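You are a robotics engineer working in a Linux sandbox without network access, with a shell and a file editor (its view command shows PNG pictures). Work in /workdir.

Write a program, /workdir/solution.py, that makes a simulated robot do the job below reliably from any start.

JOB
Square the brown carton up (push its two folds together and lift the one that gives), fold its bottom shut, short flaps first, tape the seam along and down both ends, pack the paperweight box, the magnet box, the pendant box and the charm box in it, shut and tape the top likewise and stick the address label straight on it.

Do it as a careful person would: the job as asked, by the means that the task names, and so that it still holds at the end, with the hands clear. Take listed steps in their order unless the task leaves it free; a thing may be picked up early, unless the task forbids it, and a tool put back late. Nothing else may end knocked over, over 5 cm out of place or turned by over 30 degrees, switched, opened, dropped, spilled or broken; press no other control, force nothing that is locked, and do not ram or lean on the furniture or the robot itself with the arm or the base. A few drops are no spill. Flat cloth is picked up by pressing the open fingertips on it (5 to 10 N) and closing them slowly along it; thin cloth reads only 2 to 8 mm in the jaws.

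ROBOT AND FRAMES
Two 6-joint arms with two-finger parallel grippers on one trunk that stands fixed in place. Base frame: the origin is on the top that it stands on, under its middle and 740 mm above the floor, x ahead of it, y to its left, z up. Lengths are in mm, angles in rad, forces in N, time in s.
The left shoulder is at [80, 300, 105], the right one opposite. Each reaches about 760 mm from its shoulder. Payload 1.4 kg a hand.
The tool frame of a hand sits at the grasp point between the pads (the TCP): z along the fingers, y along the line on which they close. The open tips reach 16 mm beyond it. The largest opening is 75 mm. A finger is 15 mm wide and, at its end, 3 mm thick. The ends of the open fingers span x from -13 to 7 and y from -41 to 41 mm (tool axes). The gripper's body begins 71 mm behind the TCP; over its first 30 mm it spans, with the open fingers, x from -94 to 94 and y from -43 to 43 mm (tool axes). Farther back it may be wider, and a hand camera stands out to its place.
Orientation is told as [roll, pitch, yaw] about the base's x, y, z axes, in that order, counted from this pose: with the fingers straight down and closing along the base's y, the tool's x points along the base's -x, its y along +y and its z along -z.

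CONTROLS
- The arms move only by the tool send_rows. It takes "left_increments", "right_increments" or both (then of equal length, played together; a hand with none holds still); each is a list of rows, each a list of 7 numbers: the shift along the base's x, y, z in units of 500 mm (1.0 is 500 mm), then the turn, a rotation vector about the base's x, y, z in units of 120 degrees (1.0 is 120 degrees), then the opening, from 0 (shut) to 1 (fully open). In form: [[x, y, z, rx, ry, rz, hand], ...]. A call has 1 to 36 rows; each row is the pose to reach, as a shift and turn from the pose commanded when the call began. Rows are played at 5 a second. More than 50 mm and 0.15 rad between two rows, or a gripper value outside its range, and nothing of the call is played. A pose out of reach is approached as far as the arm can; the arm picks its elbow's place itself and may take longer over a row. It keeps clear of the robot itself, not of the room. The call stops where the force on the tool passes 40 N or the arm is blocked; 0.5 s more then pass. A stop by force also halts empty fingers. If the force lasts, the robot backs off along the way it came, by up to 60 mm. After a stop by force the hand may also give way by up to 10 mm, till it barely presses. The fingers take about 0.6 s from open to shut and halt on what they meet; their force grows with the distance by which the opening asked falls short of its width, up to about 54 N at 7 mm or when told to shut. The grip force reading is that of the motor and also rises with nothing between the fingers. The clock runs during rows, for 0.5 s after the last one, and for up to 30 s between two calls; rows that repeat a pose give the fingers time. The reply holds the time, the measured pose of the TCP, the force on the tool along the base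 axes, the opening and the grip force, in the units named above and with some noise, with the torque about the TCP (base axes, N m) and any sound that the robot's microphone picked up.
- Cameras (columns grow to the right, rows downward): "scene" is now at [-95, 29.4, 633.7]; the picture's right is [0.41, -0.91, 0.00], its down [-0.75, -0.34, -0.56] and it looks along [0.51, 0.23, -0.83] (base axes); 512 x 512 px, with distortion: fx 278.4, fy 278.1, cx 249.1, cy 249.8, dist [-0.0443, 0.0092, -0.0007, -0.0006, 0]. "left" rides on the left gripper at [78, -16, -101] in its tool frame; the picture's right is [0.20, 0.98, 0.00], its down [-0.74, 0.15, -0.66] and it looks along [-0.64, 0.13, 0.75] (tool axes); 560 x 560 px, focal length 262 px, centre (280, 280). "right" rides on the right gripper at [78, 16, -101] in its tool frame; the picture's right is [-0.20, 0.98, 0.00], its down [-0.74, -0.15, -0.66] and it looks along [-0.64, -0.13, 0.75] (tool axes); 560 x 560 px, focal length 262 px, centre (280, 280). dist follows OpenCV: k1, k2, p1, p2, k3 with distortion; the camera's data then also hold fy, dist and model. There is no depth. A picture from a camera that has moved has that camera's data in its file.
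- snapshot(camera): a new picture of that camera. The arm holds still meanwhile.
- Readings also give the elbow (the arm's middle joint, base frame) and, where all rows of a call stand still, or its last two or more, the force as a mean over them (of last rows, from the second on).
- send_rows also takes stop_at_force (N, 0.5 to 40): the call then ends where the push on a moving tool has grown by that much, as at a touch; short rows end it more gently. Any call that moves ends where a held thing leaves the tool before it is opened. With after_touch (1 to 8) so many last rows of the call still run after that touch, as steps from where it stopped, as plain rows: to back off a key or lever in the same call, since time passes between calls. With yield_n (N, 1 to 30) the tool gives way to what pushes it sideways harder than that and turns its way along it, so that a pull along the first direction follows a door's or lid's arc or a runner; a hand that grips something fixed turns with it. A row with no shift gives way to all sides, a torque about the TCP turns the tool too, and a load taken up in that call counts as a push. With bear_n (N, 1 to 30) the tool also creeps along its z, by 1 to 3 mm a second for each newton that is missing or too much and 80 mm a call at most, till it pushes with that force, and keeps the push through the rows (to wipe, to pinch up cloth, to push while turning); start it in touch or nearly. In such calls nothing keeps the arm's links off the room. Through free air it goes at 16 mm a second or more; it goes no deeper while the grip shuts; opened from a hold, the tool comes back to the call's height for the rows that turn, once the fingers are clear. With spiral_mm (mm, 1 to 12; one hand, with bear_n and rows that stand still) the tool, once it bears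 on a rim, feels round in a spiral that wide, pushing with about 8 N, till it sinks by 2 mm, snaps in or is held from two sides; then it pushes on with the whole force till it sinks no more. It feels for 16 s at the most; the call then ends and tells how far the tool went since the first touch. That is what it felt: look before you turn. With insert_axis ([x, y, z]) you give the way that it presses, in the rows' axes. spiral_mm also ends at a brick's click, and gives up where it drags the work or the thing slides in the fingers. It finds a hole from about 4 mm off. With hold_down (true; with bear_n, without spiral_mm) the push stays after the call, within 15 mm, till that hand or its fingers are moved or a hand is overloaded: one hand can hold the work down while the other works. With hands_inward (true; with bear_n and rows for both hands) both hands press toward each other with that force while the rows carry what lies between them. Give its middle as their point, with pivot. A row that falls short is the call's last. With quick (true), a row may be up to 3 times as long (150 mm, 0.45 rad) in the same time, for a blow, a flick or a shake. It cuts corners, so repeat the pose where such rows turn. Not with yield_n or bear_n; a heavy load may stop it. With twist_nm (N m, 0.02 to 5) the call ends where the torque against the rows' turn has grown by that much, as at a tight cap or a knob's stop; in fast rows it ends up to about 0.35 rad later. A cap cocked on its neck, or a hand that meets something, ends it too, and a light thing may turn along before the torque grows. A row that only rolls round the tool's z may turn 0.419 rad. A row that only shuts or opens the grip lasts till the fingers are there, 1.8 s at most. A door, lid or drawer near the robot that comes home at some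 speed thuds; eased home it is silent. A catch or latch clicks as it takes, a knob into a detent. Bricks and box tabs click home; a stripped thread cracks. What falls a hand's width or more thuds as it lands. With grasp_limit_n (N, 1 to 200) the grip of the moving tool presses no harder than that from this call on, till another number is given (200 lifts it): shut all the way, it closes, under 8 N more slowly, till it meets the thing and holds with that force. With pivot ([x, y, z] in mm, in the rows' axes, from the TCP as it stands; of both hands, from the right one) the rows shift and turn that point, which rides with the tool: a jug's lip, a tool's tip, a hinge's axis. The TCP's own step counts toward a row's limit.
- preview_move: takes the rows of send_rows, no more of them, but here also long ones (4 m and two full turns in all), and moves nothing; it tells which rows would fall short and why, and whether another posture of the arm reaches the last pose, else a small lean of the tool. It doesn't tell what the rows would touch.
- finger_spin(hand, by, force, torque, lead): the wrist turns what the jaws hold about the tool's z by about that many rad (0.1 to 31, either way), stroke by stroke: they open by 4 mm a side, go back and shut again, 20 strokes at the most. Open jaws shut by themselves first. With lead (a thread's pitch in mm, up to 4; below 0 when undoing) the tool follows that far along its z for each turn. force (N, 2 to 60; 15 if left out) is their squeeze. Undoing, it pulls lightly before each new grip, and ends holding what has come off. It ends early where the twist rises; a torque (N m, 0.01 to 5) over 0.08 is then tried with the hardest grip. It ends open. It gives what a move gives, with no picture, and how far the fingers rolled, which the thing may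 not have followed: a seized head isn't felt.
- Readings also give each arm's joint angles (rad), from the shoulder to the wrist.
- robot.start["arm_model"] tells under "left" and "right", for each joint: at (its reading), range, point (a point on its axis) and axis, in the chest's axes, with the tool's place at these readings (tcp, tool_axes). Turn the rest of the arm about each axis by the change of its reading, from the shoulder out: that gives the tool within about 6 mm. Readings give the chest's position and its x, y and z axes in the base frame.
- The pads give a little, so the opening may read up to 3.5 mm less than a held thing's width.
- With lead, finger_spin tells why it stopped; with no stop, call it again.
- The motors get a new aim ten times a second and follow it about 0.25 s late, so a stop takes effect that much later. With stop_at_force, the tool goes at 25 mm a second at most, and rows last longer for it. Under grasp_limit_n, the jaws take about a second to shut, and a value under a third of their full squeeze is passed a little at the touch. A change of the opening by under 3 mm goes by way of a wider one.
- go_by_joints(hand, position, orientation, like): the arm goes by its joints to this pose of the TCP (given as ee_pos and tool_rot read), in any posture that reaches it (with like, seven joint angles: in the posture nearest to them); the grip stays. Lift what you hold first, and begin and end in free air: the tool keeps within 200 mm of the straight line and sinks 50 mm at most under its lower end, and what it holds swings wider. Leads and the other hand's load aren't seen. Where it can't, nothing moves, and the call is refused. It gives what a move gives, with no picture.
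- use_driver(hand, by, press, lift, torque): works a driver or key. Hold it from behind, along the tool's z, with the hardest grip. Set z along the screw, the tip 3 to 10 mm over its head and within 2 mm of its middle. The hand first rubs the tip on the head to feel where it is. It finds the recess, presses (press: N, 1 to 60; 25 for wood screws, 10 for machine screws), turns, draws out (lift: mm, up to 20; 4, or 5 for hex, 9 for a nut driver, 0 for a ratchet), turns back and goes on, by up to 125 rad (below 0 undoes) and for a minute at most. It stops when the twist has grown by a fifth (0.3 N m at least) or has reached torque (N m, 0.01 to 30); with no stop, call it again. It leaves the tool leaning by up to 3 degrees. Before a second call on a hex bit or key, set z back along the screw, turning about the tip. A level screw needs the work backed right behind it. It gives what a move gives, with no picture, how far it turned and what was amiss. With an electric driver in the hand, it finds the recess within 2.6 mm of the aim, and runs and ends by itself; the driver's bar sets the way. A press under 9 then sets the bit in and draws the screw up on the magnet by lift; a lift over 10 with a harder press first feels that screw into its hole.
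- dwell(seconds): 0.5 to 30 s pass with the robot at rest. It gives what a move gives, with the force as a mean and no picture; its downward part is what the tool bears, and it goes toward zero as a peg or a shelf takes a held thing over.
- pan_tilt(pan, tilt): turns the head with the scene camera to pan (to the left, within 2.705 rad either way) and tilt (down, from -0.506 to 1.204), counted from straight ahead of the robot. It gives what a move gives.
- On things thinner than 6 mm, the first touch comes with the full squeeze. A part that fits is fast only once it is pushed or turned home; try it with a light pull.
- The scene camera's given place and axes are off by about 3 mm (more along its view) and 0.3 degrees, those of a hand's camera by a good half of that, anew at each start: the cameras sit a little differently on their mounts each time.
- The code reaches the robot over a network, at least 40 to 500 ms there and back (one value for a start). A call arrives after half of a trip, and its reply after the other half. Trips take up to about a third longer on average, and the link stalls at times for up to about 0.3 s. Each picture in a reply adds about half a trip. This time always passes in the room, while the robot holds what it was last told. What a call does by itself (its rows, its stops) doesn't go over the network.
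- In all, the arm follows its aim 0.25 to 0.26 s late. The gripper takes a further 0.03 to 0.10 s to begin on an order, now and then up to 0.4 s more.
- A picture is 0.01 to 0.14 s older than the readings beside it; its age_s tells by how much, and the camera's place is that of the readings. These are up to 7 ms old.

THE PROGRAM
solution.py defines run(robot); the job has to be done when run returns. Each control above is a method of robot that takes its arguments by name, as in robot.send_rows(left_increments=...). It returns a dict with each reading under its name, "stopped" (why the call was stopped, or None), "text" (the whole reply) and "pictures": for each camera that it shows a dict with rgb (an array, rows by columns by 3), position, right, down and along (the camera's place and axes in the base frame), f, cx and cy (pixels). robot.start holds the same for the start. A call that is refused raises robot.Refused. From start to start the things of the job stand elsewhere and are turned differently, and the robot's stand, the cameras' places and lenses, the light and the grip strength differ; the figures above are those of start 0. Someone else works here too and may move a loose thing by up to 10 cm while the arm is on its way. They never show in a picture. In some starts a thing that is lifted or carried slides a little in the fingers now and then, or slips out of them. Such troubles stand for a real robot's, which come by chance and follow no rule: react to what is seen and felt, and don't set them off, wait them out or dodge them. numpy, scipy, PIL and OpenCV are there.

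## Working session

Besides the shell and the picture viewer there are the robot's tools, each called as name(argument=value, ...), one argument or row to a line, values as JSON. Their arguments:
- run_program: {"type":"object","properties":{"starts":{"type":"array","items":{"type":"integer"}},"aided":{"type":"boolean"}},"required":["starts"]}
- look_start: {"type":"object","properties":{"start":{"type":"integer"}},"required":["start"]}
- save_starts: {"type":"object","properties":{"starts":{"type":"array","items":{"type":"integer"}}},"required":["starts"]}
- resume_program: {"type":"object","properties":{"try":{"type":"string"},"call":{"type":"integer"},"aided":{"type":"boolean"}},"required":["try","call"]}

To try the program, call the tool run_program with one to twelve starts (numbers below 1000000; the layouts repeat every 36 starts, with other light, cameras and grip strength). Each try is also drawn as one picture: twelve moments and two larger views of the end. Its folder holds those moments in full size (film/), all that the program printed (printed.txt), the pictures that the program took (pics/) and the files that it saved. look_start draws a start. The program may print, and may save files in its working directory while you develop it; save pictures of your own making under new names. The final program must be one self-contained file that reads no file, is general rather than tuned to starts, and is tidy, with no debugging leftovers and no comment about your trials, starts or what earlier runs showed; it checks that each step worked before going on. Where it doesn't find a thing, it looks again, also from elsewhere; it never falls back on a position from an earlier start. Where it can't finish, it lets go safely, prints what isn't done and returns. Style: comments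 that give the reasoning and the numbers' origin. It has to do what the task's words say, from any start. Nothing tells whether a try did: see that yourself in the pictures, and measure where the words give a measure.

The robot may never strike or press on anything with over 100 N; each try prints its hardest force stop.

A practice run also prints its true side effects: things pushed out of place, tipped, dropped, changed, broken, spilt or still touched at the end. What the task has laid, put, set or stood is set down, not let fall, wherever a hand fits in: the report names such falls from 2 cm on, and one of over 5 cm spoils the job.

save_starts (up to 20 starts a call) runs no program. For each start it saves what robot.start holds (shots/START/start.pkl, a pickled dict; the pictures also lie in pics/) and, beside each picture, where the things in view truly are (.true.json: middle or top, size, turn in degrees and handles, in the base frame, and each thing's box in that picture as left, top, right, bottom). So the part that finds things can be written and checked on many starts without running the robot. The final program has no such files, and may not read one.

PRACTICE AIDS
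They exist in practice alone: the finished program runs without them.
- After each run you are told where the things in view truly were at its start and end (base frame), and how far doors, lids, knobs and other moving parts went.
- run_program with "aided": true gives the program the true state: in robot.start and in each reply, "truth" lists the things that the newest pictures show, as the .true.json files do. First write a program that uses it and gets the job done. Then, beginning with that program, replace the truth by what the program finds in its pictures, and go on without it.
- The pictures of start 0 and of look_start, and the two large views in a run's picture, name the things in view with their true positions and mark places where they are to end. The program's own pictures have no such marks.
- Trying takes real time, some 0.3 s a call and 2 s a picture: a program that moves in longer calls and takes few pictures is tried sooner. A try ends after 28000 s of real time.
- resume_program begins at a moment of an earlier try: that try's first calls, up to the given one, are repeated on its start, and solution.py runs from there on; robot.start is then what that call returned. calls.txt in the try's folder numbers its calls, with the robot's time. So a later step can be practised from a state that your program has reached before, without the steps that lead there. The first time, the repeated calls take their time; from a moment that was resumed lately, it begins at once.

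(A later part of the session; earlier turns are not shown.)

View /workdir/pics/m.png

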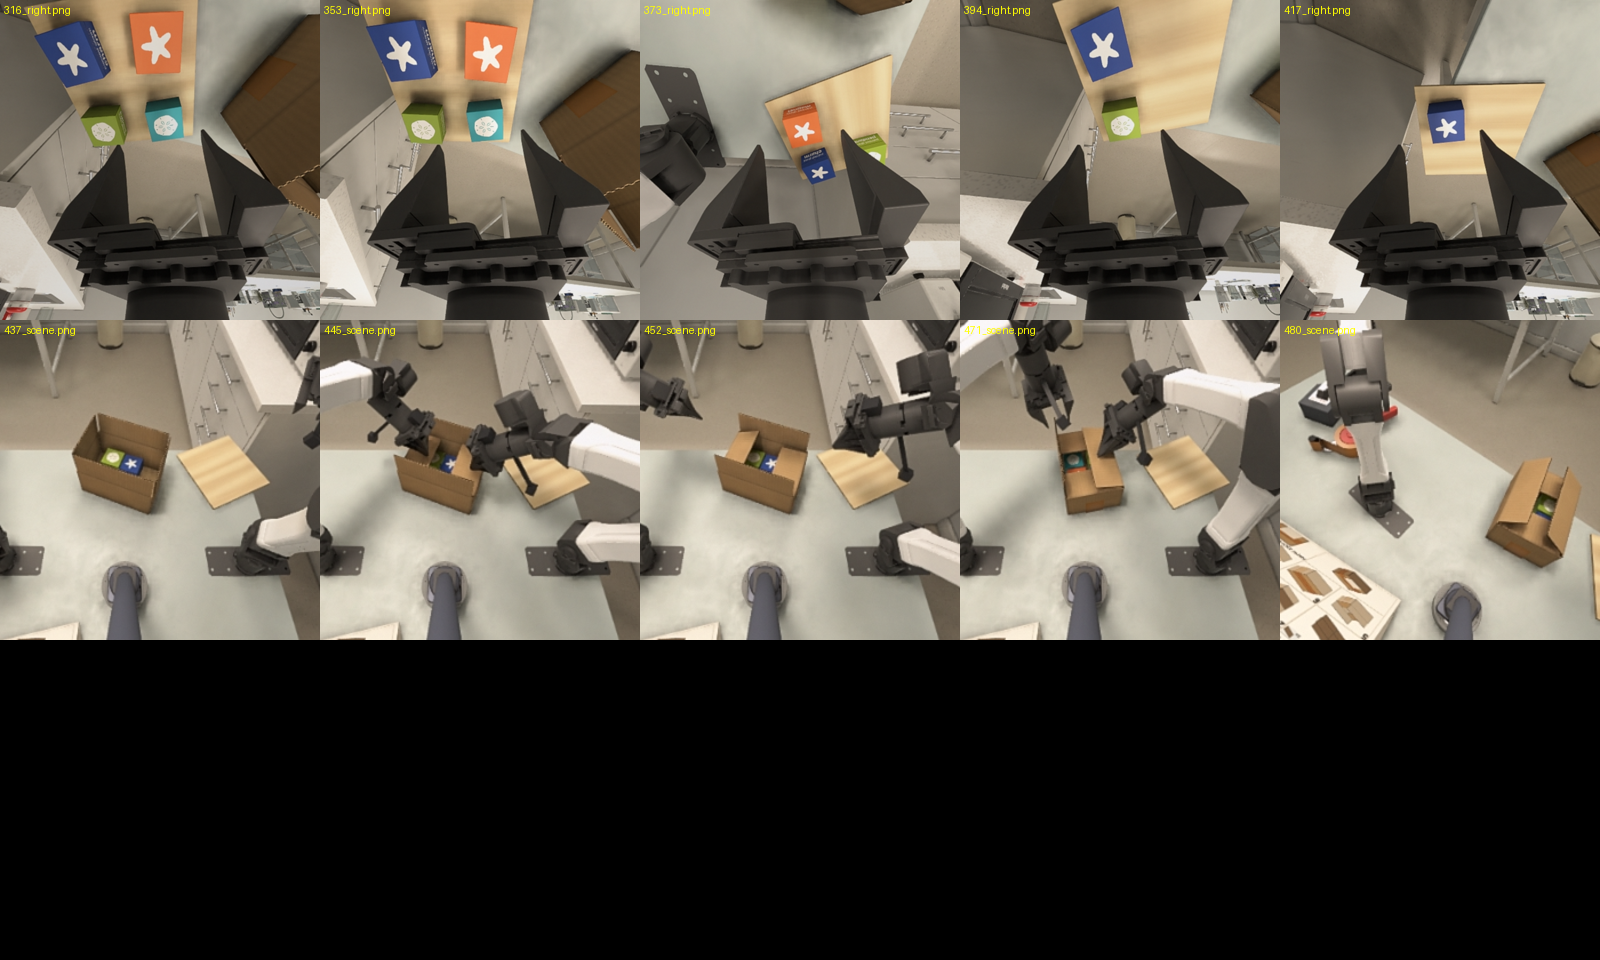

